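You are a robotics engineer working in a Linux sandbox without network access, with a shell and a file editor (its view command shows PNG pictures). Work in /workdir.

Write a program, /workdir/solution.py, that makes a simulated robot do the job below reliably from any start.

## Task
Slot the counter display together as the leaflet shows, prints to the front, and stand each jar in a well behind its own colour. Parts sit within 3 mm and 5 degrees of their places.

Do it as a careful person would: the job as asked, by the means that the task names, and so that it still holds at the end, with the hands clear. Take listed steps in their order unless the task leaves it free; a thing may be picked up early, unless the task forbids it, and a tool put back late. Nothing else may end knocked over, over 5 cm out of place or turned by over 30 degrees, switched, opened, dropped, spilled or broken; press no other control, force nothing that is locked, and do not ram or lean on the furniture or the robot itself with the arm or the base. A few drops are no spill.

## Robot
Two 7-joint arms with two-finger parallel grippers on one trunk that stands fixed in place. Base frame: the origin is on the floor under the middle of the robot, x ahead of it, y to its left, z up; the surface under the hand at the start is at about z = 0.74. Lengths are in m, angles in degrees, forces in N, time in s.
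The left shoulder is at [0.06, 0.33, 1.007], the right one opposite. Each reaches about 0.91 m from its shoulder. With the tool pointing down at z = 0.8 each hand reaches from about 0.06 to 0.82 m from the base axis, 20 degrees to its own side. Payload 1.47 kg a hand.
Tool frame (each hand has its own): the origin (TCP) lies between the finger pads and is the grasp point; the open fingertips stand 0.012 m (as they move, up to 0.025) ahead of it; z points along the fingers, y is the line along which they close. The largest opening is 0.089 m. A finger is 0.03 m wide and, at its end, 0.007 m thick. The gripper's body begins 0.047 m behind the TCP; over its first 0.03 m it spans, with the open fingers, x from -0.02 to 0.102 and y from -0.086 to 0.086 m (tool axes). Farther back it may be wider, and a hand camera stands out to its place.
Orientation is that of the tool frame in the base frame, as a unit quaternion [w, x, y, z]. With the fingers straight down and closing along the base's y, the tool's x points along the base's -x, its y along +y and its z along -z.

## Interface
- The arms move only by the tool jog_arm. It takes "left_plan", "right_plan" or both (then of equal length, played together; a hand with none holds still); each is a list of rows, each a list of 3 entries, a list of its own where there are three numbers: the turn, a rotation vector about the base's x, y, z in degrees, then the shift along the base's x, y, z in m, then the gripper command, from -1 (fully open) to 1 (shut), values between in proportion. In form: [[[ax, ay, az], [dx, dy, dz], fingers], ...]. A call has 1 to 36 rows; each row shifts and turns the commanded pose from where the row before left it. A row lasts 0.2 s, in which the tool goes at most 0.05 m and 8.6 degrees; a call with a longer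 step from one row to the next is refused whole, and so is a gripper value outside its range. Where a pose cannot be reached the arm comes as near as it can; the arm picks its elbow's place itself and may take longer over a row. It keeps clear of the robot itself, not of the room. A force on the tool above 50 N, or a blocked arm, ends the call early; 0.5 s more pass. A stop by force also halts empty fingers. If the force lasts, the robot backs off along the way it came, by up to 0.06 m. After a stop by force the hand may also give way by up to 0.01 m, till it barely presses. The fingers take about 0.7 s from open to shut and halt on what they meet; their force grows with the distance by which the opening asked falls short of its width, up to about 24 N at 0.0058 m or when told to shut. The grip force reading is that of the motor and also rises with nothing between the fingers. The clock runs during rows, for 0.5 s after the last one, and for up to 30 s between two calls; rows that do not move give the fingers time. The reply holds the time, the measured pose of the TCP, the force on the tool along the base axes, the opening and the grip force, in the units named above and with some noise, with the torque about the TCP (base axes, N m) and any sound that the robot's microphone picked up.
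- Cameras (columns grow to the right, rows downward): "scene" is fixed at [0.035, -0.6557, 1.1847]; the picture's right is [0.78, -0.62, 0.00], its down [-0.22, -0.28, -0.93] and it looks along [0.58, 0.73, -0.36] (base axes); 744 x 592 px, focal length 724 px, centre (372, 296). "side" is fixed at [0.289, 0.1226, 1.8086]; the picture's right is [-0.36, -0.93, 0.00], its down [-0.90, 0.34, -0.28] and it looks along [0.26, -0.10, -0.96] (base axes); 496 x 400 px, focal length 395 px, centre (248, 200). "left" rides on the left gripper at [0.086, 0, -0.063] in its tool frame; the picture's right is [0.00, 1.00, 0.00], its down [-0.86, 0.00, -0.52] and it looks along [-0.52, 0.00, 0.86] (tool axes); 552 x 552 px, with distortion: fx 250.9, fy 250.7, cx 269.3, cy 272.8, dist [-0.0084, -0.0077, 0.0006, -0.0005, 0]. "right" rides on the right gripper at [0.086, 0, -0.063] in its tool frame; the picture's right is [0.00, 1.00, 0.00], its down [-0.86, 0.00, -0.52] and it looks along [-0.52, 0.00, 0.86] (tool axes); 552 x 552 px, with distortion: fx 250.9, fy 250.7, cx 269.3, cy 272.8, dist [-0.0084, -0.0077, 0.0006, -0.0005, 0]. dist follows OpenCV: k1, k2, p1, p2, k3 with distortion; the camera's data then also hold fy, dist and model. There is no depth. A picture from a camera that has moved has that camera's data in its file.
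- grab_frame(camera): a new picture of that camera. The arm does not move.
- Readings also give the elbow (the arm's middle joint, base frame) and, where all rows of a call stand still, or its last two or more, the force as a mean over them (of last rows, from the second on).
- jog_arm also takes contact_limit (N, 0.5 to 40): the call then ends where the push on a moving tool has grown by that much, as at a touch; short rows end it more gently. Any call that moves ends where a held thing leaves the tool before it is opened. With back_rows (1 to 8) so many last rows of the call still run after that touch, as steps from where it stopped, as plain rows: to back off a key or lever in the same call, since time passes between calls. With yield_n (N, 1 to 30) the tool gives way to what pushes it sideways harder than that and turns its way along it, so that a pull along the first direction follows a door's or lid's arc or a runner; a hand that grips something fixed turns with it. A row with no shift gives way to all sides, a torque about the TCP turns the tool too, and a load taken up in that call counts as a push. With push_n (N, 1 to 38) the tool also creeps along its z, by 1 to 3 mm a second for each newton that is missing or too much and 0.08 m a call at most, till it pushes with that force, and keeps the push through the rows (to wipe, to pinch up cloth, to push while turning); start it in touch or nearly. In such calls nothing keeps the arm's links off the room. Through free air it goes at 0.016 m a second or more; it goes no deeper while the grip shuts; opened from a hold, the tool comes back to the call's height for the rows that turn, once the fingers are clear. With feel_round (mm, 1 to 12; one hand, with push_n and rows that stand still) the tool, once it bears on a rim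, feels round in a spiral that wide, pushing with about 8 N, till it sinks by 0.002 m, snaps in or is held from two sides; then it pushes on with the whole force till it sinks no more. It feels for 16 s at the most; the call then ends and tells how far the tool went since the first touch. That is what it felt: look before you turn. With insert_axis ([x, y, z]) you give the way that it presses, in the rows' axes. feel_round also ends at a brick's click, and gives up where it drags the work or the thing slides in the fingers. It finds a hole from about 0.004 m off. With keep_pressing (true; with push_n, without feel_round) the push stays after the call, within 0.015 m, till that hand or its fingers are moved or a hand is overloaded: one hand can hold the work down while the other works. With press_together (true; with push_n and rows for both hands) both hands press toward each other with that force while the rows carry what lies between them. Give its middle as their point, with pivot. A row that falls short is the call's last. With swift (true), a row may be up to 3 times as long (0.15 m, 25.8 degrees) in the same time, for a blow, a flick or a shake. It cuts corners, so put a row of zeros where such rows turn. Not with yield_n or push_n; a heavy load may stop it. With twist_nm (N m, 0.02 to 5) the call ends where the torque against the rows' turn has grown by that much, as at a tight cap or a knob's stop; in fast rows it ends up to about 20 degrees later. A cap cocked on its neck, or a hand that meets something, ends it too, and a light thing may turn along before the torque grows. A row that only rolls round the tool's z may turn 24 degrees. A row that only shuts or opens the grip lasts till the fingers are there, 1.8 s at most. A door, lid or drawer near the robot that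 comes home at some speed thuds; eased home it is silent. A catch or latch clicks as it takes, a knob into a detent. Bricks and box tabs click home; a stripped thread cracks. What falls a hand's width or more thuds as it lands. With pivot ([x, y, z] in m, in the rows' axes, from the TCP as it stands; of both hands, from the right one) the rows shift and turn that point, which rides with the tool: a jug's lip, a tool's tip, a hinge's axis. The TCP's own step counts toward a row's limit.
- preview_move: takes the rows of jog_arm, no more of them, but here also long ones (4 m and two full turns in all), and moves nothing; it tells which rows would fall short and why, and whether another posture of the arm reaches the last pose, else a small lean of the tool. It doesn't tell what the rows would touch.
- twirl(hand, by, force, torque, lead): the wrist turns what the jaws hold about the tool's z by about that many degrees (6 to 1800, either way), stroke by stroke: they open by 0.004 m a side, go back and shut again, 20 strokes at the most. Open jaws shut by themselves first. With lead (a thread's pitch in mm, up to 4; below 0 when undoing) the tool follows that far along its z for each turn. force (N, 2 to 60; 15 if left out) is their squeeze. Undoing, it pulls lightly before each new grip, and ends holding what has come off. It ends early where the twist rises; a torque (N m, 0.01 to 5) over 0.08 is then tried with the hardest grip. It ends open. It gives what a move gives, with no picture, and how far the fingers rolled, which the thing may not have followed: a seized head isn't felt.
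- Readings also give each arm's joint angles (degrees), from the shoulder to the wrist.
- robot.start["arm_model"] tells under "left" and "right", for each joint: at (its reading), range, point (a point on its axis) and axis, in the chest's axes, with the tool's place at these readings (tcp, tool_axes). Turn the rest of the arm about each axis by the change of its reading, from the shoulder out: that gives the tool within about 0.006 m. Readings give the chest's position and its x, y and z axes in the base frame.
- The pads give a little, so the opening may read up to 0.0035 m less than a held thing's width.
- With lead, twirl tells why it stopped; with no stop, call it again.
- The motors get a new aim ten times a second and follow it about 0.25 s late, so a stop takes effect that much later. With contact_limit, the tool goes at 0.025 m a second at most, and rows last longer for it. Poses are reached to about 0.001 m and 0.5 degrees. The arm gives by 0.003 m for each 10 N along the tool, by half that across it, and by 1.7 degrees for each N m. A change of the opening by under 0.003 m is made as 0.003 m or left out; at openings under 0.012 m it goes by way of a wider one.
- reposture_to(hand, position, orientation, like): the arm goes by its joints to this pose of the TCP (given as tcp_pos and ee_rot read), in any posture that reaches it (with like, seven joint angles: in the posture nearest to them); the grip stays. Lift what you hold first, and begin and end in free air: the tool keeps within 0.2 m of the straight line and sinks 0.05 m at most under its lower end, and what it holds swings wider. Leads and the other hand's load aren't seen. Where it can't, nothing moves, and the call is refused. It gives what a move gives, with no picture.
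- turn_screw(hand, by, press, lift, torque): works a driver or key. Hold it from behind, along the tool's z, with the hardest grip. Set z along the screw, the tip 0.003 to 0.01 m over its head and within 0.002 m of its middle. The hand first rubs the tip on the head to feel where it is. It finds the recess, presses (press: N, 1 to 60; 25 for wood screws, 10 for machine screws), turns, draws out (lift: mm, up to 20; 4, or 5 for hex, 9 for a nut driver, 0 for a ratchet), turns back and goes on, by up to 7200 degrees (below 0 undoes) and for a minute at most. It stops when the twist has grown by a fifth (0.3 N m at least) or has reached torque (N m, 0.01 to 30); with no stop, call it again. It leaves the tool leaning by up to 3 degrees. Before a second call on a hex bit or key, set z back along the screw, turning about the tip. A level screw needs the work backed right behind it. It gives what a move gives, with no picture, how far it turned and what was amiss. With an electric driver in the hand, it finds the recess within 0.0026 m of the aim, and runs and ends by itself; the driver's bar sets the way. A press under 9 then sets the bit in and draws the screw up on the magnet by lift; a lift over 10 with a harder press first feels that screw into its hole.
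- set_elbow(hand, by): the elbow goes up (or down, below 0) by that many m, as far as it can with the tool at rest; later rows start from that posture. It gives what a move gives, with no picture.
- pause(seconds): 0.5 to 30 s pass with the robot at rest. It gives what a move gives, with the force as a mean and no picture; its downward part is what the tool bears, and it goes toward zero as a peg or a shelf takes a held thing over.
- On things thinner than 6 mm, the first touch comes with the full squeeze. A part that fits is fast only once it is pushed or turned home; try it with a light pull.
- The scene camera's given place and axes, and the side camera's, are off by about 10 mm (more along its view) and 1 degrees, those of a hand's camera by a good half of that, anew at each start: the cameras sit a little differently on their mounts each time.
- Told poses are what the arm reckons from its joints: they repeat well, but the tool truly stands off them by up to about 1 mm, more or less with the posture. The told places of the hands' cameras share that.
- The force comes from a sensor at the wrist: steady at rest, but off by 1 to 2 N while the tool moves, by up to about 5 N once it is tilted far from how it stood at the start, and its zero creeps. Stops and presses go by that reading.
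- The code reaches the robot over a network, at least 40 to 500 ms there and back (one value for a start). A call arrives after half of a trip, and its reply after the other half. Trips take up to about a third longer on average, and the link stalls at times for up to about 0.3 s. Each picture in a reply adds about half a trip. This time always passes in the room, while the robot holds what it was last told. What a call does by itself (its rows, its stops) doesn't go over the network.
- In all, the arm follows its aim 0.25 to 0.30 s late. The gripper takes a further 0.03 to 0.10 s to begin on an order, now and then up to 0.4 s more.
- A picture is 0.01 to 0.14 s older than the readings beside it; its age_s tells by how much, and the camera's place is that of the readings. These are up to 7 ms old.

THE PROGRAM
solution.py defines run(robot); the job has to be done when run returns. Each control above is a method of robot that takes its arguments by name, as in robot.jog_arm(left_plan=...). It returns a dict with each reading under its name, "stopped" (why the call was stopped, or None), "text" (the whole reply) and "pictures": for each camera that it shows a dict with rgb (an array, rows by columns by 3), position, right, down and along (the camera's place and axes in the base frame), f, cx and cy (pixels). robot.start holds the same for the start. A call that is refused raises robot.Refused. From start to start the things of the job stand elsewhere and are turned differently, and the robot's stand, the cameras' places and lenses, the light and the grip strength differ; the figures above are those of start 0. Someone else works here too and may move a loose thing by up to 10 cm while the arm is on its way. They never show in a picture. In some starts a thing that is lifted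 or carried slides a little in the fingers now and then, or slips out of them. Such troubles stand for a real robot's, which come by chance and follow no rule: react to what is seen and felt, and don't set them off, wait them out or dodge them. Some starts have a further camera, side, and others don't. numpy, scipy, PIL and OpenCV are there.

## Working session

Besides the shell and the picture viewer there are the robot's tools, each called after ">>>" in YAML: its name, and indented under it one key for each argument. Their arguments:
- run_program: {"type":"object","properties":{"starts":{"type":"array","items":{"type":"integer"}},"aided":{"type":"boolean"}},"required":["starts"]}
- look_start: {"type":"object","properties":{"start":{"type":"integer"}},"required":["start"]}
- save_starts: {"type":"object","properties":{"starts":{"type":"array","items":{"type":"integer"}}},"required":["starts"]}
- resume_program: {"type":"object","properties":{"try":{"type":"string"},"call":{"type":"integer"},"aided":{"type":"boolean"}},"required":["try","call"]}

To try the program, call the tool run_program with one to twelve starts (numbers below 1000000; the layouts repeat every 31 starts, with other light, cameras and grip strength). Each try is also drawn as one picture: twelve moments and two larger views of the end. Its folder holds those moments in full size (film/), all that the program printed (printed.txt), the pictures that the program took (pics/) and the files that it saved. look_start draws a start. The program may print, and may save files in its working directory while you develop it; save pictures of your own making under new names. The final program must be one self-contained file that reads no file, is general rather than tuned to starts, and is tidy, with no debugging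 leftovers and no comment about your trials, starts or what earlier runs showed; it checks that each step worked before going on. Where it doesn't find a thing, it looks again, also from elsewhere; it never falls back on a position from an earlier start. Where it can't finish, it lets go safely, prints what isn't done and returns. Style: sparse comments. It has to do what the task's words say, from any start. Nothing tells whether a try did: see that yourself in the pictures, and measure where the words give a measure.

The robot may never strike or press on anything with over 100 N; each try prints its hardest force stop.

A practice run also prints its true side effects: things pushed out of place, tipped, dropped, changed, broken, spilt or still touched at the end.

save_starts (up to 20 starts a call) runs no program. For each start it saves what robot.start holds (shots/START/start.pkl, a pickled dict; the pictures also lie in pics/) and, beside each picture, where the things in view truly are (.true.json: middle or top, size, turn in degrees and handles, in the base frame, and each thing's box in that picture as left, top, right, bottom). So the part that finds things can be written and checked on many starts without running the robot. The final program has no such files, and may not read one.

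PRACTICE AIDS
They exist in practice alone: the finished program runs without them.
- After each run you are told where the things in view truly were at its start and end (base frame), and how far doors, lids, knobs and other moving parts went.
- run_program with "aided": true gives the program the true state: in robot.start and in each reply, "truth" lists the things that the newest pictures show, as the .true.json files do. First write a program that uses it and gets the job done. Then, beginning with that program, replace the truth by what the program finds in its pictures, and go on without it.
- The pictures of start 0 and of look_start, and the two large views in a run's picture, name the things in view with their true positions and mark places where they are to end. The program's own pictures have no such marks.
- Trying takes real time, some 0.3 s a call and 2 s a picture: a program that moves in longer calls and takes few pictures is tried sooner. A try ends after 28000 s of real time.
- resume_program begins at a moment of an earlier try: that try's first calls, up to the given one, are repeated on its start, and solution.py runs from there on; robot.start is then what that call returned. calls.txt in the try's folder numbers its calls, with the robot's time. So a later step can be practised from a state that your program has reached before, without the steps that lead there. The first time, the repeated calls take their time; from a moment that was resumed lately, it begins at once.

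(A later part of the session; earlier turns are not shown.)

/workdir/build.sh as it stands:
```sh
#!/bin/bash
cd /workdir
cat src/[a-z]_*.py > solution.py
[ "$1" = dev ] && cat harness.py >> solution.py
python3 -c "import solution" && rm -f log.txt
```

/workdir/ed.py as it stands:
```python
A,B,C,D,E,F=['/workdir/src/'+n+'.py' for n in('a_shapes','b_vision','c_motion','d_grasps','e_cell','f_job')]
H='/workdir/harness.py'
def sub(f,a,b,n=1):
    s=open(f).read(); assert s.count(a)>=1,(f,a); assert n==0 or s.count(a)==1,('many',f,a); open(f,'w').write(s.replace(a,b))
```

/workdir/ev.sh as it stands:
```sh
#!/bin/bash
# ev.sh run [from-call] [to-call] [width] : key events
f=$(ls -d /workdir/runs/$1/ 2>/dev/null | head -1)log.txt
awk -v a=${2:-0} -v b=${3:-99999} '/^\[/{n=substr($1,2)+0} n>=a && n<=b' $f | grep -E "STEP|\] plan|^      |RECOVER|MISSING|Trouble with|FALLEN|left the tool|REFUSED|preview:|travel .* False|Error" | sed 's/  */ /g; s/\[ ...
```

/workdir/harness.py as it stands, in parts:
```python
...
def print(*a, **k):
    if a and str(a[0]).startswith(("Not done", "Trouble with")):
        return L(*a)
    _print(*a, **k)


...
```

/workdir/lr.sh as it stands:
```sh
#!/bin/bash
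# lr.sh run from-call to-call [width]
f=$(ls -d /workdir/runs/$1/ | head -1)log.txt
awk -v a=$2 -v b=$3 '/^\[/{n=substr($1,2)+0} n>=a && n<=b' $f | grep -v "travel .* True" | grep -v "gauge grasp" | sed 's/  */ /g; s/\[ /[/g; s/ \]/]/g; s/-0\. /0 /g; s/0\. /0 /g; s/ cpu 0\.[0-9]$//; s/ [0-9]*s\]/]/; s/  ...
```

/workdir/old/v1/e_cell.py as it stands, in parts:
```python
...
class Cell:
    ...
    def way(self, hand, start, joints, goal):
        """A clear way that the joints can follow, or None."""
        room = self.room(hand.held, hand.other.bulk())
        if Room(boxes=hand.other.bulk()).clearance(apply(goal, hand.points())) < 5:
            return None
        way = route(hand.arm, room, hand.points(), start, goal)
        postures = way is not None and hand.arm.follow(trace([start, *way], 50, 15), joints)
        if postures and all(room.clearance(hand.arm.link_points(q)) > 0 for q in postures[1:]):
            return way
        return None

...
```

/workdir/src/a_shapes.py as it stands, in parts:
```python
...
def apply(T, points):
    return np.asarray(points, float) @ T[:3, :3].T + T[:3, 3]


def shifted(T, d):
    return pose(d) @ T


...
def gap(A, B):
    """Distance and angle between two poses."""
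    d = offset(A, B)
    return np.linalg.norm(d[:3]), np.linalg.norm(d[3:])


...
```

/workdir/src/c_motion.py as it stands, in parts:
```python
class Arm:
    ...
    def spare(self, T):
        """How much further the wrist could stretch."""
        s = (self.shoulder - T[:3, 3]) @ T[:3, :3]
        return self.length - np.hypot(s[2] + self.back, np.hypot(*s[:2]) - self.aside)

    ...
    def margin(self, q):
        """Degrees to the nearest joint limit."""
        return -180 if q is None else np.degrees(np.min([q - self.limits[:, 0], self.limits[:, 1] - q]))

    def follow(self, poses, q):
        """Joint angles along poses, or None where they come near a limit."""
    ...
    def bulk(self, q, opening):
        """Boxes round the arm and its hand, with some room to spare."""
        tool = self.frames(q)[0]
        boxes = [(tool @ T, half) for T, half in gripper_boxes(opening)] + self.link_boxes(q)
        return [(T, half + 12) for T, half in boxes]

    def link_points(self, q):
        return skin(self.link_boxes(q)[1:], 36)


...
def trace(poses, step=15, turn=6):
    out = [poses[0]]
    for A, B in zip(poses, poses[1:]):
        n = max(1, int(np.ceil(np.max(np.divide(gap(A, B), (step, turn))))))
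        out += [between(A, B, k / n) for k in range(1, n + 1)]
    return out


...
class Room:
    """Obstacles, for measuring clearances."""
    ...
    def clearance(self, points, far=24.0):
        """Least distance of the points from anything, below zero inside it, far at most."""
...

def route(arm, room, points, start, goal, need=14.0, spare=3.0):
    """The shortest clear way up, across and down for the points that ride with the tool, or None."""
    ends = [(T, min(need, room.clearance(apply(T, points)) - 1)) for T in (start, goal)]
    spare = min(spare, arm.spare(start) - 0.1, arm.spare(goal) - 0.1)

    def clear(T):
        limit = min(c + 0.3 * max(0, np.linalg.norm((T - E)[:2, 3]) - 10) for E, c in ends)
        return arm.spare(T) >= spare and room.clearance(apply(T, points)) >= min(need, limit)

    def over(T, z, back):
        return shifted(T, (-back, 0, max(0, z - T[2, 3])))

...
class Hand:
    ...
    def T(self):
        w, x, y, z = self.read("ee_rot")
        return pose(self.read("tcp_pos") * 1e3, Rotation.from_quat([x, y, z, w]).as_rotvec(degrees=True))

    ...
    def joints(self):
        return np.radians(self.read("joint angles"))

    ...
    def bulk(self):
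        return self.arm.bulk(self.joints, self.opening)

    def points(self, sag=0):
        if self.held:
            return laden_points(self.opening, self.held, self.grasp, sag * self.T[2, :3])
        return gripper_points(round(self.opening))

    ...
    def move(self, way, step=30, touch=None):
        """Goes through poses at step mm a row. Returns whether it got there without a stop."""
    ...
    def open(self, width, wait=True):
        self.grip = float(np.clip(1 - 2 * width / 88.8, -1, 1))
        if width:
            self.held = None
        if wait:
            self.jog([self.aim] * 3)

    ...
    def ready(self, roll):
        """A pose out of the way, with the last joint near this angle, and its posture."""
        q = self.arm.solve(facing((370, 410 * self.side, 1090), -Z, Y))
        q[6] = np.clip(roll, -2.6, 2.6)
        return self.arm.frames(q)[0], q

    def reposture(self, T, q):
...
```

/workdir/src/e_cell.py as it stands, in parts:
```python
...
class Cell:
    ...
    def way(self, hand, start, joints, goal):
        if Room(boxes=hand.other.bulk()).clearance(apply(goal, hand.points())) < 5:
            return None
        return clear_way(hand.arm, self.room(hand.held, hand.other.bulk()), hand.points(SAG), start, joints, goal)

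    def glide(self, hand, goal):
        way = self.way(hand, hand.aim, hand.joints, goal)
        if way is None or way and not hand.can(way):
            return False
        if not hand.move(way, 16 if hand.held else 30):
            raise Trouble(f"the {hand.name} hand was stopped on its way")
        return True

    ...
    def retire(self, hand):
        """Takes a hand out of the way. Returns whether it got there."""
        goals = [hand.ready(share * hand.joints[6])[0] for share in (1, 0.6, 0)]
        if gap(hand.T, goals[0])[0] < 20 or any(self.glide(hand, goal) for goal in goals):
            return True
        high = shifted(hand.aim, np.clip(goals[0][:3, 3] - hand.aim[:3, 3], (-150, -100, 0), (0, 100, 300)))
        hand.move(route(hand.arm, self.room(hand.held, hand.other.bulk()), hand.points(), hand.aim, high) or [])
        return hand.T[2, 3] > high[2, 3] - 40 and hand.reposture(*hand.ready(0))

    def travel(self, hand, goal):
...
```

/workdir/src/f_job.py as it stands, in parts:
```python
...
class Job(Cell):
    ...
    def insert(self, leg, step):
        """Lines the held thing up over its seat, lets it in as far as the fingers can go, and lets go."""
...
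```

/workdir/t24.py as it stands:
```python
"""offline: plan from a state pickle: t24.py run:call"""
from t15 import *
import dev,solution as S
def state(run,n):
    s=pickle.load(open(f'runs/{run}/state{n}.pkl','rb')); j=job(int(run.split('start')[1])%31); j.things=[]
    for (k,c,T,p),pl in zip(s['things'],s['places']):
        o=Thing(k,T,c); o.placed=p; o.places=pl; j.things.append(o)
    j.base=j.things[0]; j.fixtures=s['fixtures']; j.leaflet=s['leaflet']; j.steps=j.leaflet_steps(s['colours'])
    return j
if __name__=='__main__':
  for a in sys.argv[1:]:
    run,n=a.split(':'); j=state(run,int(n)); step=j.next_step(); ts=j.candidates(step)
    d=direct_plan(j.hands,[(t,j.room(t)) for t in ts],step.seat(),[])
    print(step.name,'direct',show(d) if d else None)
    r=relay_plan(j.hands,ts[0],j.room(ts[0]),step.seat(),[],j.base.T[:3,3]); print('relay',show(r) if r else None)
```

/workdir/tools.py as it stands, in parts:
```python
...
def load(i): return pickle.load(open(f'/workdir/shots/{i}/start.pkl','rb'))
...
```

```bash
cd /workdir && cat t15.py | head -20; cat > t28.py <<'EOF'
"""offline: state with the hands' readings at a call"""
from t24 import *
def live(run,n,upto=None):
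    j=state(run,n); s=pickle.load(open(f'runs/{run}/state{n}.pkl','rb')); f=open(f'runs/{run}/rec.pkl','rb')
    for k in range(upto or n):
        name,a,r=pickle.load(f)
        if 'left_tcp_pos' in r: j.hands[0].readings.update({k:v for k,v in r.items() if k.startswith(('left_','right_'))})
    for h in j.hands: h.aim=h.T
    return j
if __name__=='__main__':
    np.set_printoptions(precision=1,suppress=True)
    j=live('025_start126',515); h=j.hands[1]
    print(h.T, np.degrees(h.joints), h.arm.margin(h.joints), h.arm.spare(h.T))
    room=j.room(None,h.other.bulk()); print('clear',room.clearance(apply(h.T,h.points())), room.clearance(h.arm.link_points(h.joints)))
    for share in (1,0.6,0):
        g=h.ready(share*h.joints[6])[0]; w=route(h.arm,room,h.points(),h.aim,g)
        print(share,gap(h.T,g),w and [T[:3,3] for T in w], w and h.arm.follow(trace([h.aim,*w],50,15),h.joints) is not None)
    goals=[h.ready(h.joints[6])[0]]
    high = shifted(h.aim, np.clip(goals[0][:3, 3] - h.aim[:3, 3], (-150, -100, 0), (0, 100, 300)))
    print(high[:3,3],h.arm.spare(high),route(h.arm,room,h.points(),h.aim,high))
EOF
python3 t28.py; ./lr.sh 025_start126 500 506 200
```

```text
"""offline: plans for saved fallen cases"""
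from t5 import *
def show(legs):
    return ' | '.join("%s c%.1f w%d tip%s z%s y%s o%d%s"%(p.hand.name[0],p.cost,p.grip.width,apply(p.grip.tool,(0,0,24.7)).round(),p.grip.tool[:3,2].round(1),p.grip.tool[:3,1].round(),p.take.opening,
        ' h%.0f'%p.put.rise if p is legs[-1] else ' meet%s'%p.put[:3,3].round()) for p in legs).replace('. ',' ').replace('.]',']').replace('  ',' ').replace('-0 ','0 ').replace('-0]','0]')
def plan(j,t,S):
    t0=time.time(); seat=j.base.T@S
    legs=direct_plan(j.hands,[(t,j.room(t))],seat,[]); t1=time.time()
    if not legs or legs[0].cost>20: legs=relay_plan(j.hands,t,j.room(t),seat,[],j.base.T[:3,3]) or legs
    return legs,'%.0f+%.0fs'%(t1-t0,time.time()-t1)
def seat_for(j,k,c):
    for kk,cc,S in STEPS:
        if (kk,cc)==(k,c) and not any(o.kind==k and o.placed and gap(o.T,j.base.T@S)[0]<8 for o in j.things): return S
if __name__=='__main__':
  for f in sorted(glob.glob('v/case_*.pkl')):
    i,th,(k,c,T)=pickle.load(open(f,'rb'))
    if len(sys.argv)>1 and k not in sys.argv[1:]: continue
    j=job(i); j.things=[]
    for kk,cc,TT,p in th: j.things.append(Thing(kk,TT,cc)); j.things[-1].placed=p
    j.base=[o for o in j.things if o.kind=='base'][0]; t=Thing(k,T,c); j.things.append(t)
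[[  0.2   0.    1.  425. ]
 [ -0.   -1.    0.  242.2]
 [  1.   -0.   -0.2 849.8]
 [  0.    0.    0.    1. ]] [  46.8   57.1   40.2   91.6 -117.5   94.1  133.4] 55.6 127.06904350788955
clear 12.234414454313697 13.040156062753113
1 (np.float64(697.202049938672), np.float64(155.31479263505383)) None None
0.6 (np.float64(697.1680110822506), np.float64(116.79904631072196)) None None
0 (np.float64(697.0894493025629), np.float64(80.06244898412638)) None None
[ 370.   142.2 1090. ] 230.21721213745656 None
[500] jog r n24 [424.6 243. 849.1] F [-2. 1.2 0.1] w12.8 J7 133 
[500] post eye [-203.9 -0.1 141.9]
[502] fit [501, 502] header 0.59/71 [-0.1 -0.5 0 0.1 -0.2 -0.]; side 0.71/79 [0 0.2 0 -0.6 0 -0.1]; side 0.66/62 [0 0.1 0 -0.5 0 -0.]; pine 0.73/135 [1. -0.5 -0.8 0 -0.4 0.]
[502] fit [501, 502] header 0.58/72 [-0.1 -0.5 0 0.1 -0.2 -0.]; side 0.71/79 [0 0.2 0 -0.6 0 -0.1]; side 0.66/62 [0 0.1 0 -0.5 0 -0.]; pine 0.73/135 [-0.1 -0.2 -0.5 0 0.6 -0.]
[503] jog l n1 c5 [583. 243.6 899.1] F [-0.2 0.4 -0.8] w35.6 J7 -158 
[504] jog l n10 c5 [582.4 243.7 880.8] F [-0.1 0.2 -1.] w35.6 J7 -157 
[506] fit [505, 506] pine 0.64/137 [-0.5 -0.2 0.6 0 -0.1 0.]
[506] fit [505, 506] pine 0.65/137 [-0.5 -0.4 0.5 0 0 0.]
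```

```bash
cd /workdir && cat > e13.py <<'EOF'
from ed import *
sub(E,'''        goals = [hand.ready(share * hand.joints[6])[0] for share in (1, 0.6, 0)]
        if gap(hand.T, goals[0])[0] < 20 or any(self.glide(hand, goal) for goal in goals):
            return True
        high = shifted(hand.aim, np.clip(goals[0][:3, 3] - hand.aim[:3, 3], (-150, -100, 0), (0, 100, 300)))
        hand.move(route(hand.arm, self.room(hand.held, hand.other.bulk()), hand.points(), hand.aim, high) or [])
        return hand.T[2, 3] > high[2, 3] - 40 and hand.reposture(*hand.ready(0))
''','''        for back, aside, up in ((150, 100, 300), (0, 200, 0), (0, 200, 50), (150, 100, 300)):
            goals = [hand.ready(share * hand.joints[6])[0] for share in (1, 0.6, 0)]
            if gap(hand.T, goals[0])[0] < 20 or any(self.glide(hand, goal) for goal in goals):
                return True
            nearer = shifted(hand.aim, np.clip((goals[0] - hand.aim)[:3, 3], (-back, -aside, 0), (0, aside, up)))
            hand.move(route(hand.arm, self.room(hand.held, hand.other.bulk()), hand.points(), hand.aim, nearer) or [])
            if hand.T[2, 3] > 1020 and hand.reposture(*hand.ready(0)):
                return True
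        return False
''')
EOF
python3 e13.py; ./build.sh dev; cat > /tmp/a.py <<'EOF'
import sys; sys.path.insert(0,'/workdir')
from t28 import *
np.set_printoptions(precision=1,suppress=True)
j=live('025_start126',515); h=j.hands[1]; room=j.room(None,h.other.bulk())
n=shifted(h.aim,(0,-200,0)); w=route(h.arm,room,h.points(),h.aim,n); print(w and [T[:3,3] for T in w])
q=h.arm.follow(trace([h.aim,*w],50,15),h.joints)[-1]
for share in (1,.6,0): print(j.way(h,n,q,h.ready(share*q[6])[0]) is not None)
EOF
python3 /tmp/a.py
```

```text
NoneTraceback (most recent call last):
  File "/tmp/a.py", line 6, in <module>
    q=h.arm.follow(trace([h.aim,*w],50,15),h.joints)[-1]
                         ^^^^^^^^^^
TypeError: Value after * must be an iterable, not NoneType
```

```bash
cd /workdir && cat > /tmp/a.py <<'EOF'
import sys; sys.path.insert(0,'/workdir')
from t28 import *
np.set_printoptions(precision=1,suppress=True)
j=live('025_start126',515); h=j.hands[1]; room=j.room(None,h.other.bulk())
print(j.base.T[:3,3], h.other.T[:3,3])
for d in [(0,0,0),(0,-10,0),(0,-30,0),(0,-60,0),(0,-100,0),(0,-200,0),(0,0,30),(0,0,60),(0,0,100),(0,0,200),(-20,0,0)]:
    P=apply(shifted(h.aim,d),h.points())
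    print(d,'other %.1f'%Room(boxes=h.other.bulk()).clearance(P),'room %.1f'%j.room().clearance(P),'spare %.0f'%h.arm.spare(shifted(h.aim,d)),[ '%.0f'%Room(boxes=[b]).clearance(P) for b in h.other.bulk()[-3:]])
print(j.room().clearance(apply(h.aim,h.points())), [(t.kind,round(Room([t]).clearance(apply(h.aim,h.points())))) for t in j.things if Room([t]).clearance(apply(h.aim,h.points()))<24])
EOF
python3 /tmp/a.py
```

```text
[621.  165.  769.5] [ 369.3  409.6 1091.2]
(0, 0, 0) other 12.2 room 24.0 spare 127 ['12', '24', '24']
(0, -10, 0) other 12.2 room 24.0 spare 137 ['12', '24', '24']
(0, -30, 0) other 14.5 room 24.0 spare 156 ['15', '24', '24']
(0, -60, 0) other 24.0 room 24.0 spare 184 ['24', '24', '24']
(0, -100, 0) other 24.0 room 24.0 spare 221 ['24', '24', '24']
(0, -200, 0) other 24.0 room 24.0 spare 312 ['24', '24', '24']
(0, 0, 30) other 6.1 room 24.0 spare 132 ['6', '24', '24']
(0, 0, 60) other 0.0 room 24.0 spare 136 ['0', '24', '24']
(0, 0, 100) other -2.9 room 24.0 spare 138 ['-3', '24', '24']
(0, 0, 200) other 24.0 room 24.0 spare 132 ['24', '24', '24']
(-20, 0, 0) other 1.5 room 24.0 spare 131 ['2', '24', '24']
24.0 []
```

```bash
cd /workdir && cat > e14.py <<'EOF'
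from ed import *
sub(E,'''        for back, aside, up in ((150, 100, 300), (0, 200, 0), (0, 200, 50), (150, 100, 300)):
''','''        room = self.room(hand.held, hand.other.bulk())
        for back, aside, up in ((150, 100, 300), (0, 200, 0), (150, 100, 300)):
''')
sub(E,"hand.move(route(hand.arm, self.room(hand.held, hand.other.bulk()), hand.points(), hand.aim, nearer) or [])","hand.move(route(hand.arm, room, hand.points(), hand.aim, nearer, 5) or [])")
sub(C,"need=14.0, spare=3.0):","need=14.0):")
sub(C,"    spare = min(spare, arm.spare(start) - 0.1","    spare = min(3, arm.spare(start) - 0.1")
EOF
python3 e14.py; ./build.sh dev; cat > /tmp/a.py <<'EOF'
import sys; sys.path.insert(0,'/workdir')
from t28 import *
np.set_printoptions(precision=1,suppress=True)
j=live('025_start126',515); h=j.hands[1]; room=j.room(None,h.other.bulk())
print(route(h.arm,room,h.points(),h.aim,shifted(h.aim,(-55,-100,240)),5) is not None)
n=shifted(h.aim,(0,-200,0)); w=route(h.arm,room,h.points(),h.aim,n,5); print(w and [T[:3,3] for T in w])
q=h.arm.follow(trace([h.aim,*w],50,15),h.joints)[-1]
for share in (1,.6,0): print(j.way(h,n,q,h.ready(share*q[6])[0]) is not None)
EOF
python3 /tmp/a.py; for s in 121 125 127; do ./ev.sh 025_start$s 0 9999 150 | grep -B2 -A7 RECOVER | cut -c1-140; done
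```

```text
False
[array([425. ,  42.2, 849.8])]
True
True
True
 right c6.2 w36 tip [2.1 0 44.9] z [0.3 0 -1.] y [0 1. 0.] take w58 [0 0 -45.] put h3.0 [0 0 16.]
[541] jog r n17 [627. -54.5 907.7] F [0.4 0.6 -0.4] w0.0 J7 -153 stopped in row 17 (right hand): the held thing left the tool; the commanded
[541] RECOVER Trouble('the right hand was stopped on its way')
[566] FALLEN lemon [682.5 -55. 767.4] tilt 89 true [([706, 141, 876], 0), ([683, -55, 767], 90)]
[566] Trouble with the lemon jar in the lower deck: the right hand was stopped on its way.
[566] STEP 13 lemon jar in the lower deck
[566] plan thing [654. -55. 767.4 -0.2 90 0.1]
 left c3.1 w36 tip [-1.1 0 27.9] z [0.9 0 0.5] y [0 -1. 0.] take w58 [0 0 15.] meet [606.7 -49.2 874.7 75.6 57.4 -73.]
 right c4.2 w36 tip [2.1 0 44.9] z [0.3 0 -1.] y [0 1. 0.] take w58 [0 0 -45.] put h3.0 [0 0 16.]
[610] STEP 14 rose jar in the lower deck
 right c6.3 w36 tip [2.1 0 44.9] z [0.3 0 -1.] y [0 1. 0.] take w58 [0 0 -45.] put h3.0 [0 0 16.]
[407] jog r n18 [618.9 -239.9 915.] F [-0.5 0.1 0.] w0.0 J7 -124 stopped in row 9 (right hand): the held thing left the tool; the commanded 
[407] RECOVER Trouble('the right hand was stopped on its way')
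[432] FALLEN lemon [616.7 -315.2 766.8] tilt 89 true [([540, -300, 777], 0), ([617, -316, 767], 90)]
[432] Trouble with the lemon jar in the upper deck: the right hand was stopped on its way.
[432] STEP 9 lemon jar in the upper deck
[432] plan thing [616.9 -286.7 766.6 76.4 56.3 -57.4]
 right c9.8 w36 tip [7.9 0 45.] z [1. 0 -0.3] y [0 1. 0.] take w58 [0 0 -15.] put h5.2 [0 0 16.]
[459] STEP 10 rose jar in the upper deck
[459] plan thing [458.2 -164.9 748.4 0 0.3 0.]
--
 right c4.7 w36 tip [0 0 44.9] z [0 0 -1.] y [0 1. 0.] take w58 [0 0 -15.] put h4.5 [0 0 0.]
[625] jog r n13 [504.3 -211.6 869.1] F [-0.9 0.2 -0.2] w0.0 J7 -151 stopped in row 5 (right hand): the held thing left the tool; the command
[625] RECOVER Trouble('the right hand was stopped on its way')
[650] FALLEN lake [489.4 -190.6 767.6] tilt 89 true [([656, -13, 876], 0), ([490, -190, 767], 90)]
[650] Trouble with the lake jar in the lower deck: the right hand was stopped on its way.
[650] STEP 15 lake jar in the lower deck
[650] plan thing [488.2 -219. 767.2 -74.1 57.7 55.3]
 left c8.2 w36 tip [7.9 0 45.] z [1. 0 -0.3] y [0 1. 0.] take w58 [0 0 15.] put h0.0 [0 0 16.]
[666] preview: right hand would fall short: row 2 (row 2: the arm would meet the other arm; short by 0.094 m and 16.0 degrees; another postu
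[668] preview: right hand would fall short: row 2 (row 2: the arm would meet the other arm; short by 0.085 m and 12.0 degrees; another postu
 left c3.9 w5 tip [15. 0 67.] z [0.4 0 -0.9] y [0 1. 0.] take w36 [0 0 0.] put h0.0 [0 0 0.]
[98] jog l n20 [677.8 7.8 889.7] F [0.9 -0.4 0.6] w0.0 J7 -128 stopped in row 10 (left hand): the held thing left the tool; the commanded po
[98] RECOVER Trouble('the left hand was stopped on its way')
[120] FALLEN side NONE true [([672, 38, 771], 90), ([673, -155, 816], 0)]
[141] FALLEN side [671.6 38.4 772.8] tilt 90 true [([672, 38, 771], 90), ([673, -155, 816], 0)]
[141] Trouble with the left side board: the left hand was stopped on its way.
[141] STEP 0 left side board
[141] plan thing [675. -28.5 773.2 -90.4 -2.2 2.4]
 right c5.7 w57 tip [-36.7 3.8 28.5] z [0 1. 0.] y [0 0 1.] take w79 [0 0 0.] meet [627.4 -45.6 866.4 -69.1 -20.7 -1.2]
 left c1.0 w5 tip [15. 0 59.] z [0 0 -1.] y [0 -1. -0.] take w36 [0 0 0.] put h0.0 [0 0 0.]
```

```bash
cd /workdir && echo '{"drop":{"2":[0,1,2,3],"10":[0,1,2,3],"14":[0,1,2,3],"22":[0,1,2,3],"all":[5,6,7]},"until":{"2":4,"10":4,"14":4,"22":4,"all":8},"seed":5}' > cfg.json
```

```text
(no output)
```

>>> run_program:
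  starts: [2,10,14,22,11,16,19,25]
  aided: true

```text
start 2: the program ran to its end; ended at 807 s after 401 calls; force stops 0; side effects: none; picture: runs/026_start2/film.png
truly, at the start (base frame, m): stepped side board middle [0.623, -0.007, 0.816], turned -90.0 degrees; stepped side board middle [0.623, -0.055, 0.816], turned -90.0 degrees; jar deck middle [0.467, 0.45, 0.756], turned -90.0 degrees; jar deck middle [0.467, 0.165, 0.756], turned -90.0 degrees; low front board middle [0.535, 0.45, 0.771], turned -90.0 degrees; riser board middle [0.646, 0.45, 0.793], turned -90.0 degrees; tall back board middle [0.702, 0.45, 0.831], turned -90.0 degrees; header sign middle [0.59, 0.45, 0.794], turned -90.0 degrees; pine bath salts jar middle [0.68, -0.12, 0.777], turned -104.0 degrees; lemon bath salts jar middle [0.54, -0.2, 0.777], turned -77.0 degrees; rose bath salts jar middle [0.47, -0.04, 0.777], turned -100.0 degrees; lake bath salts jar middle [0.68, -0.2, 0.777], turned -73.0 degrees; pine bath salts jar middle [0.54, -0.12, 0.777], turned -96.0 degrees; lemon bath salts jar middle [0.61, -0.2, 0.777], turned -69.0 degrees; rose bath salts jar middle [0.61, -0.12, 0.777], turned -92.0 degrees; lake bath salts jar middle [0.47, -0.16, 0.777], turned -115.0 degrees
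truly, at the end (base frame, m): stepped side board middle [0.62, 0.275, 0.822], turned -90.0 degrees; stepped side board middle [0.621, 0.055, 0.822], turned -90.0 degrees; jar deck middle [0.656, 0.165, 0.851], turned 91.0 degrees; jar deck middle [0.581, 0.165, 0.806], turned -90.0 degrees; low front board middle [0.535, 0.45, 0.771], turned -90.0 degrees; riser board middle [0.646, 0.45, 0.793], turned -90.0 degrees; tall back board middle [0.702, 0.45, 0.831], turned -90.0 degrees; header sign middle [0.59, 0.45, 0.794], turned -90.0 degrees; pine bath salts jar middle [0.68, -0.12, 0.777], turned -104.0 degrees; lemon bath salts jar middle [0.54, -0.2, 0.777], turned -77.0 degrees; rose bath salts jar middle [0.47, -0.04, 0.777], turned -100.0 degrees; lake bath salts jar middle [0.68, -0.2, 0.777], turned -73.0 degrees; pine bath salts jar middle [0.54, -0.12, 0.777], turned -96.0 degrees; lemon bath salts jar middle [0.61, -0.2, 0.777], turned -69.0 degrees; rose bath salts jar middle [0.61, -0.12, 0.777], turned -92.0 degrees; lake bath salts jar middle [0.47, -0.16, 0.777], turned -115.0 degrees
R98:tlhwsoiw; relay2; R182:trhwsoiw; relay2; R270:tlhwsoiw; R334:tlhwsoiw; relay2; done 4 real 1000

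start 10: the program ran to its end; ended at 705 s after 391 calls; force stops 0; side effects: none; picture: runs/026_start10/film.png
truly, at the start (base frame, m): stepped side board middle [0.623, -0.207, 0.816], turned -90.0 degrees; stepped side board middle [0.623, -0.255, 0.816], turned -90.0 degrees; jar deck middle [0.467, 0.25, 0.756], turned -90.0 degrees; jar deck middle [0.467, -0.035, 0.756], turned -90.0 degrees; low front board middle [0.535, 0.25, 0.771], turned -90.0 degrees; riser board middle [0.646, 0.25, 0.793], turned -90.0 degrees; tall back board middle [0.702, 0.25, 0.831], turned -90.0 degrees; header sign middle [0.59, 0.25, 0.794], turned -90.0 degrees; pine bath salts jar middle [0.68, -0.32, 0.777], turned -104.0 degrees; lemon bath salts jar middle [0.54, -0.4, 0.777], turned -77.0 degrees; rose bath salts jar middle [0.47, -0.24, 0.777], turned -100.0 degrees; lake bath salts jar middle [0.675, -0.413, 0.777], turned 15.0 degrees; pine bath salts jar middle [0.551, -0.315, 0.777], turned -128.0 degrees; lemon bath salts jar middle [0.61, -0.4, 0.777], turned -69.0 degrees; rose bath salts jar middle [0.61, -0.32, 0.777], turned -92.0 degrees; lake bath salts jar middle [0.47, -0.36, 0.777], turned -115.0 degrees
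truly, at the end (base frame, m): stepped side board middle [0.621, 0.075, 0.822], turned -90.0 degrees; stepped side board middle [0.621, -0.145, 0.822], turned -90.0 degrees; jar deck middle [0.655, -0.035, 0.851], turned -90.0 degrees; jar deck middle [0.583, -0.035, 0.806], turned 90.0 degrees; low front board middle [0.535, 0.25, 0.771], turned -90.0 degrees; riser board middle [0.646, 0.25, 0.793], turned -90.0 degrees; tall back board middle [0.702, 0.25, 0.831], turned -90.0 degrees; header sign middle [0.59, 0.25, 0.794], turned -90.0 degrees; pine bath salts jar middle [0.68, -0.32, 0.777], turned -104.0 degrees; lemon bath salts jar middle [0.54, -0.4, 0.777], turned -77.0 degrees; rose bath salts jar middle [0.47, -0.24, 0.777], turned -100.0 degrees; lake bath salts jar middle [0.675, -0.413, 0.777], turned 15.0 degrees; pine bath salts jar middle [0.551, -0.315, 0.777], turned -128.0 degrees; lemon bath salts jar middle [0.61, -0.4, 0.777], turned -69.0 degrees; rose bath salts jar middle [0.61, -0.32, 0.777], turned -92.0 degrees; lake bath salts jar middle [0.47, -0.36, 0.777], turned -115.0 degrees
R99:trhwsoiw; relay2; R178:trhwsoiw; relay2; R255:tlhwsoiw; relay2; R338:tlhwsoiw; done 4 real 958

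start 14: the program ran to its end; ended at 773 s after 406 calls; force stops 0; side effects: none; picture: runs/026_start14/film.png
truly, at the start (base frame, m): stepped side board middle [0.623, -0.157, 0.816], turned -90.0 degrees; stepped side board middle [0.623, -0.205, 0.816], turned -90.0 degrees; jar deck middle [0.449, 0.315, 0.756], turned 103.0 degrees; jar deck middle [0.467, 0.015, 0.756], turned -90.0 degrees; low front board middle [0.535, 0.3, 0.771], turned -90.0 degrees; riser board middle [0.646, 0.3, 0.793], turned -90.0 degrees; tall back board middle [0.702, 0.3, 0.831], turned -90.0 degrees; header sign middle [0.59, 0.3, 0.794], turned -90.0 degrees; pine bath salts jar middle [0.7, -0.276, 0.777], turned 180.0 degrees; lemon bath salts jar middle [0.54, -0.35, 0.777], turned -77.0 degrees; rose bath salts jar middle [0.46, -0.217, 0.777], turned -80.0 degrees; lake bath salts jar middle [0.68, -0.35, 0.777], turned -73.0 degrees; pine bath salts jar middle [0.54, -0.27, 0.777], turned -96.0 degrees; lemon bath salts jar middle [0.61, -0.35, 0.777], turned -69.0 degrees; rose bath salts jar middle [0.609, -0.283, 0.777], turned 135.0 degrees; lake bath salts jar middle [0.47, -0.31, 0.777], turned -115.0 degrees
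truly, at the end (base frame, m): stepped side board middle [0.621, 0.125, 0.822], turned -90.0 degrees; stepped side board middle [0.621, -0.095, 0.822], turned -90.0 degrees; jar deck middle [0.656, 0.015, 0.851], turned 90.0 degrees; jar deck middle [0.582, 0.015, 0.806], turned -90.0 degrees; low front board middle [0.535, 0.3, 0.771], turned -90.0 degrees; riser board middle [0.646, 0.3, 0.793], turned -90.0 degrees; tall back board middle [0.702, 0.3, 0.831], turned -90.0 degrees; header sign middle [0.59, 0.3, 0.794], turned -90.0 degrees; pine bath salts jar middle [0.7, -0.276, 0.777], turned 180.0 degrees; lemon bath salts jar middle [0.54, -0.35, 0.777], turned -77.0 degrees; rose bath salts jar middle [0.46, -0.217, 0.777], turned -80.0 degrees; lake bath salts jar middle [0.68, -0.35, 0.777], turned -73.0 degrees; pine bath salts jar middle [0.54, -0.27, 0.777], turned -96.0 degrees; lemon bath salts jar middle [0.61, -0.35, 0.777], turned -69.0 degrees; rose bath salts jar middle [0.609, -0.283, 0.777], turned 135.0 degrees; lake bath salts jar middle [0.47, -0.31, 0.777], turned -115.0 degrees
R99:trhwsoiw; relay2; R182:trhwsoiw; relay2; R261:trhwsoiw; R356:tlhwsoiw; done 4 real 915

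start 22: the program ran to its end; ended at 695 s after 368 calls; force stops 0; side effects: none; picture: runs/026_start22/film.png
truly, at the start (base frame, m): stepped side board middle [0.573, -0.007, 0.816], turned -90.0 degrees; stepped side board middle [0.573, -0.055, 0.816], turned -90.0 degrees; jar deck middle [0.417, 0.45, 0.756], turned -90.0 degrees; jar deck middle [0.417, 0.165, 0.756], turned -90.0 degrees; low front board middle [0.485, 0.45, 0.771], turned -90.0 degrees; riser board middle [0.596, 0.45, 0.793], turned -90.0 degrees; tall back board middle [0.652, 0.45, 0.831], turned -90.0 degrees; header sign middle [0.54, 0.45, 0.794], turned -90.0 degrees; pine bath salts jar middle [0.63, -0.12, 0.777], turned -104.0 degrees; lemon bath salts jar middle [0.49, -0.2, 0.777], turned -77.0 degrees; rose bath salts jar middle [0.42, -0.04, 0.777], turned -100.0 degrees; lake bath salts jar middle [0.622, -0.189, 0.777], turned 121.0 degrees; pine bath salts jar middle [0.49, -0.12, 0.777], turned -96.0 degrees; lemon bath salts jar middle [0.56, -0.2, 0.777], turned -69.0 degrees; rose bath salts jar middle [0.563, -0.105, 0.777], turned -138.0 degrees; lake bath salts jar middle [0.42, -0.16, 0.777], turned -115.0 degrees
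truly, at the end (base frame, m): stepped side board middle [0.57, 0.275, 0.822], turned -90.0 degrees; stepped side board middle [0.571, 0.055, 0.822], turned -90.0 degrees; jar deck middle [0.605, 0.165, 0.851], turned -90.0 degrees; jar deck middle [0.532, 0.166, 0.806], turned 90.0 degrees; low front board middle [0.485, 0.45, 0.771], turned -90.0 degrees; riser board middle [0.596, 0.45, 0.793], turned -90.0 degrees; tall back board middle [0.652, 0.45, 0.831], turned -90.0 degrees; header sign middle [0.54, 0.45, 0.794], turned -90.0 degrees; pine bath salts jar middle [0.63, -0.12, 0.777], turned -104.0 degrees; lemon bath salts jar middle [0.49, -0.2, 0.777], turned -77.0 degrees; rose bath salts jar middle [0.42, -0.04, 0.777], turned -100.0 degrees; lake bath salts jar middle [0.622, -0.189, 0.777], turned 121.0 degrees; pine bath salts jar middle [0.49, -0.12, 0.777], turned -96.0 degrees; lemon bath salts jar middle [0.56, -0.2, 0.777], turned -69.0 degrees; rose bath salts jar middle [0.563, -0.105, 0.777], turned -138.0 degrees; lake bath salts jar middle [0.42, -0.16, 0.777], turned -115.0 degrees
R90:tlhwsoiw; R150:tlhwsoiw; relay2; R232:trhwsoiw; relay2; R315:tlhwsoiw; done 4 real 899

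start 11: the program ran to its end; ended at 768 s after 459 calls; force stops 0; side effects: none; picture: runs/026_start11/film.png
truly, at the start (base frame, m): stepped side board middle [0.623, -0.107, 0.816], turned -90.0 degrees; stepped side board middle [0.623, -0.155, 0.816], turned -90.0 degrees; jar deck middle [0.483, 0.401, 0.756], turned 86.0 degrees; jar deck middle [0.467, 0.065, 0.756], turned -90.0 degrees; low front board middle [0.535, 0.35, 0.771], turned -90.0 degrees; riser board middle [0.646, 0.35, 0.793], turned -90.0 degrees; tall back board middle [0.702, 0.35, 0.831], turned -90.0 degrees; header sign middle [0.59, 0.35, 0.794], turned -90.0 degrees; pine bath salts jar middle [0.696, -0.224, 0.777], turned -166.0 degrees; lemon bath salts jar middle [0.54, -0.3, 0.777], turned -77.0 degrees; rose bath salts jar middle [0.47, -0.14, 0.777], turned -100.0 degrees; lake bath salts jar middle [0.68, -0.3, 0.777], turned -73.0 degrees; pine bath salts jar middle [0.549, -0.23, 0.777], turned 125.0 degrees; lemon bath salts jar middle [0.61, -0.3, 0.777], turned -69.0 degrees; rose bath salts jar middle [0.61, -0.22, 0.777], turned -92.0 degrees; lake bath salts jar middle [0.469, -0.273, 0.777], turned -148.0 degrees
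truly, at the end (base frame, m): stepped side board middle [0.62, 0.175, 0.822], turned -90.0 degrees; stepped side board middle [0.62, -0.045, 0.822], turned -90.0 degrees; jar deck middle [0.655, 0.065, 0.851], turned 90.0 degrees; jar deck middle [0.582, 0.065, 0.806], turned -90.0 degrees; low front board middle [0.549, 0.065, 0.791], turned -90.0 degrees; riser board middle [0.622, 0.065, 0.813], turned -90.0 degrees; tall back board middle [0.688, 0.066, 0.851], turned -90.0 degrees; header sign middle [0.688, 0.066, 0.951], turned -90.0 degrees; pine bath salts jar middle [0.696, -0.224, 0.777], turned -166.0 degrees; lemon bath salts jar middle [0.54, -0.3, 0.777], turned -77.0 degrees; rose bath salts jar middle [0.47, -0.14, 0.777], turned -100.0 degrees; lake bath salts jar middle [0.68, -0.3, 0.777], turned -73.0 degrees; pine bath salts jar middle [0.549, -0.23, 0.777], turned 125.0 degrees; lemon bath salts jar middle [0.61, -0.3, 0.777], turned -69.0 degrees; rose bath salts jar middle [0.61, -0.22, 0.777], turned -92.0 degrees; lake bath salts jar middle [0.469, -0.273, 0.777], turned -148.0 degrees
R265:tlhwsoiw; relay2; R349:tlhwsoiw; R410:tlhwsoiw; done 8 real 1006

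start 16: the program ran to its end; ended at 820 s after 460 calls; force stops 0; side effects: none; picture: runs/026_start16/film.png
truly, at the start (base frame, m): stepped side board middle [0.673, -0.057, 0.816], turned -90.0 degrees; stepped side board middle [0.673, -0.105, 0.816], turned -90.0 degrees; jar deck middle [0.515, 0.432, 0.756], turned -91.0 degrees; jar deck middle [0.517, 0.115, 0.756], turned -90.0 degrees; low front board middle [0.585, 0.4, 0.771], turned -90.0 degrees; riser board middle [0.696, 0.4, 0.793], turned -90.0 degrees; tall back board middle [0.752, 0.4, 0.831], turned -90.0 degrees; header sign middle [0.64, 0.4, 0.794], turned -90.0 degrees; pine bath salts jar middle [0.73, -0.17, 0.777], turned -104.0 degrees; lemon bath salts jar middle [0.59, -0.25, 0.777], turned -77.0 degrees; rose bath salts jar middle [0.522, -0.107, 0.777], turned -38.0 degrees; lake bath salts jar middle [0.746, -0.267, 0.777], turned 171.0 degrees; pine bath salts jar middle [0.59, -0.17, 0.777], turned -96.0 degrees; lemon bath salts jar middle [0.66, -0.25, 0.777], turned -69.0 degrees; rose bath salts jar middle [0.66, -0.17, 0.777], turned -92.0 degrees; lake bath salts jar middle [0.52, -0.21, 0.777], turned -115.0 degrees
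truly, at the end (base frame, m): stepped side board middle [0.671, 0.225, 0.822], turned -90.0 degrees; stepped side board middle [0.671, 0.006, 0.822], turned -90.0 degrees; jar deck middle [0.706, 0.115, 0.852], turned -90.0 degrees; jar deck middle [0.632, 0.115, 0.807], turned -90.0 degrees; low front board middle [0.599, 0.115, 0.791], turned -90.0 degrees; riser board middle [0.672, 0.115, 0.813], turned -90.0 degrees; tall back board middle [0.738, 0.115, 0.851], turned -90.0 degrees; header sign middle [0.738, 0.116, 0.951], turned -90.0 degrees; pine bath salts jar middle [0.73, -0.17, 0.777], turned -104.0 degrees; lemon bath salts jar middle [0.59, -0.25, 0.777], turned -77.0 degrees; rose bath salts jar middle [0.522, -0.107, 0.777], turned -38.0 degrees; lake bath salts jar middle [0.746, -0.267, 0.777], turned 171.0 degrees; pine bath salts jar middle [0.59, -0.17, 0.777], turned -96.0 degrees; lemon bath salts jar middle [0.66, -0.25, 0.777], turned -69.0 degrees; rose bath salts jar middle [0.66, -0.17, 0.777], turned -92.0 degrees; lake bath salts jar middle [0.52, -0.21, 0.777], turned -115.0 degrees
R261:tlhwsoiw; R322:tlhwsoiw; R391:tlhwsoiw; relay2; done 8 real 991

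start 19: the program ran to its end; ended at 760 s after 444 calls; force stops 0; side effects: none; picture: runs/026_start19/film.png
truly, at the start (base frame, m): stepped side board middle [0.623, -0.157, 0.816], turned -90.0 degrees; stepped side board middle [0.623, -0.205, 0.816], turned -90.0 degrees; jar deck middle [0.459, 0.334, 0.756], turned -87.0 degrees; jar deck middle [0.467, 0.015, 0.756], turned -90.0 degrees; low front board middle [0.535, 0.3, 0.771], turned -90.0 degrees; riser board middle [0.646, 0.3, 0.793], turned -90.0 degrees; tall back board middle [0.702, 0.3, 0.831], turned -90.0 degrees; header sign middle [0.59, 0.3, 0.794], turned -90.0 degrees; pine bath salts jar middle [0.68, -0.27, 0.777], turned -104.0 degrees; lemon bath salts jar middle [0.54, -0.35, 0.777], turned -77.0 degrees; rose bath salts jar middle [0.47, -0.19, 0.777], turned -100.0 degrees; lake bath salts jar middle [0.68, -0.35, 0.777], turned -73.0 degrees; pine bath salts jar middle [0.537, -0.286, 0.777], turned 14.0 degrees; lemon bath salts jar middle [0.61, -0.35, 0.777], turned -69.0 degrees; rose bath salts jar middle [0.602, -0.268, 0.777], turned -35.0 degrees; lake bath salts jar middle [0.47, -0.31, 0.777], turned -115.0 degrees
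truly, at the end (base frame, m): stepped side board middle [0.621, 0.125, 0.822], turned -90.0 degrees; stepped side board middle [0.621, -0.095, 0.822], turned -90.0 degrees; jar deck middle [0.656, 0.016, 0.851], turned -90.0 degrees; jar deck middle [0.582, 0.016, 0.806], turned -90.0 degrees; low front board middle [0.549, 0.015, 0.791], turned -90.0 degrees; riser board middle [0.623, 0.015, 0.813], turned -90.0 degrees; tall back board middle [0.688, 0.015, 0.851], turned -90.0 degrees; header sign middle [0.688, 0.015, 0.951], turned -90.0 degrees; pine bath salts jar middle [0.68, -0.27, 0.777], turned -104.0 degrees; lemon bath salts jar middle [0.54, -0.35, 0.777], turned -77.0 degrees; rose bath salts jar middle [0.47, -0.19, 0.777], turned -100.0 degrees; lake bath salts jar middle [0.68, -0.35, 0.777], turned -73.0 degrees; pine bath salts jar middle [0.537, -0.286, 0.777], turned 14.0 degrees; lemon bath salts jar middle [0.61, -0.35, 0.777], turned -69.0 degrees; rose bath salts jar middle [0.602, -0.268, 0.777], turned -35.0 degrees; lake bath salts jar middle [0.47, -0.31, 0.777], turned -115.0 degrees
R242:tlhwsoiw; R308:tlhwsoiw; relay2; R394:tlhwsoiw; done 8 real 963

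start 25: the program ran to its end; ended at 960 s after 467 calls; force stops 0; side effects: none; picture: runs/026_start25/film.png
truly, at the start (base frame, m): stepped side board middle [0.573, -0.107, 0.816], turned -90.0 degrees; stepped side board middle [0.573, -0.155, 0.816], turned -90.0 degrees; jar deck middle [0.425, 0.418, 0.756], turned 98.0 degrees; jar deck middle [0.407, 0.117, 0.756], turned -102.0 degrees; low front board middle [0.485, 0.35, 0.771], turned -90.0 degrees; riser board middle [0.596, 0.35, 0.793], turned -90.0 degrees; tall back board middle [0.652, 0.35, 0.831], turned -90.0 degrees; header sign middle [0.54, 0.35, 0.794], turned -90.0 degrees; pine bath salts jar middle [0.63, -0.22, 0.777], turned -104.0 degrees; lemon bath salts jar middle [0.479, -0.28, 0.777], turned -168.0 degrees; rose bath salts jar middle [0.42, -0.14, 0.777], turned -100.0 degrees; lake bath salts jar middle [0.63, -0.3, 0.777], turned -73.0 degrees; pine bath salts jar middle [0.49, -0.22, 0.777], turned -96.0 degrees; lemon bath salts jar middle [0.56, -0.3, 0.777], turned -69.0 degrees; rose bath salts jar middle [0.56, -0.22, 0.777], turned -92.0 degrees; lake bath salts jar middle [0.42, -0.26, 0.777], turned -115.0 degrees
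truly, at the end (base frame, m): stepped side board middle [0.57, 0.175, 0.822], turned -90.0 degrees; stepped side board middle [0.57, -0.045, 0.822], turned -90.0 degrees; jar deck middle [0.605, 0.066, 0.851], turned 90.0 degrees; jar deck middle [0.531, 0.065, 0.806], turned -90.0 degrees; low front board middle [0.499, 0.065, 0.791], turned -90.0 degrees; riser board middle [0.572, 0.065, 0.813], turned -90.0 degrees; tall back board middle [0.638, 0.065, 0.851], turned -90.0 degrees; header sign middle [0.638, 0.065, 0.951], turned -90.0 degrees; pine bath salts jar middle [0.63, -0.22, 0.777], turned -104.0 degrees; lemon bath salts jar middle [0.479, -0.28, 0.777], turned -168.0 degrees; rose bath salts jar middle [0.42, -0.14, 0.777], turned -100.0 degrees; lake bath salts jar middle [0.63, -0.3, 0.777], turned -73.0 degrees; pine bath salts jar middle [0.49, -0.22, 0.777], turned -96.0 degrees; lemon bath salts jar middle [0.56, -0.3, 0.777], turned -69.0 degrees; rose bath salts jar middle [0.56, -0.22, 0.777], turned -92.0 degrees; lake bath salts jar middle [0.42, -0.26, 0.777], turned -115.0 degrees
R244:tlhwsoiw; relay2; R331:tlhwsoiw; R398:tlhwsoiw; relay2; done 8 real 1261
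```

```bash
cd /workdir && echo '{"drop":{"5":[4],"6":[4],"23":[4],"26":[4],"all":[8,9,10,11,12,13,14,15]},"until":{"5":5,"6":5,"23":5,"26":5},"seed":7}' > cfg.json
```

```text
(no output)
```

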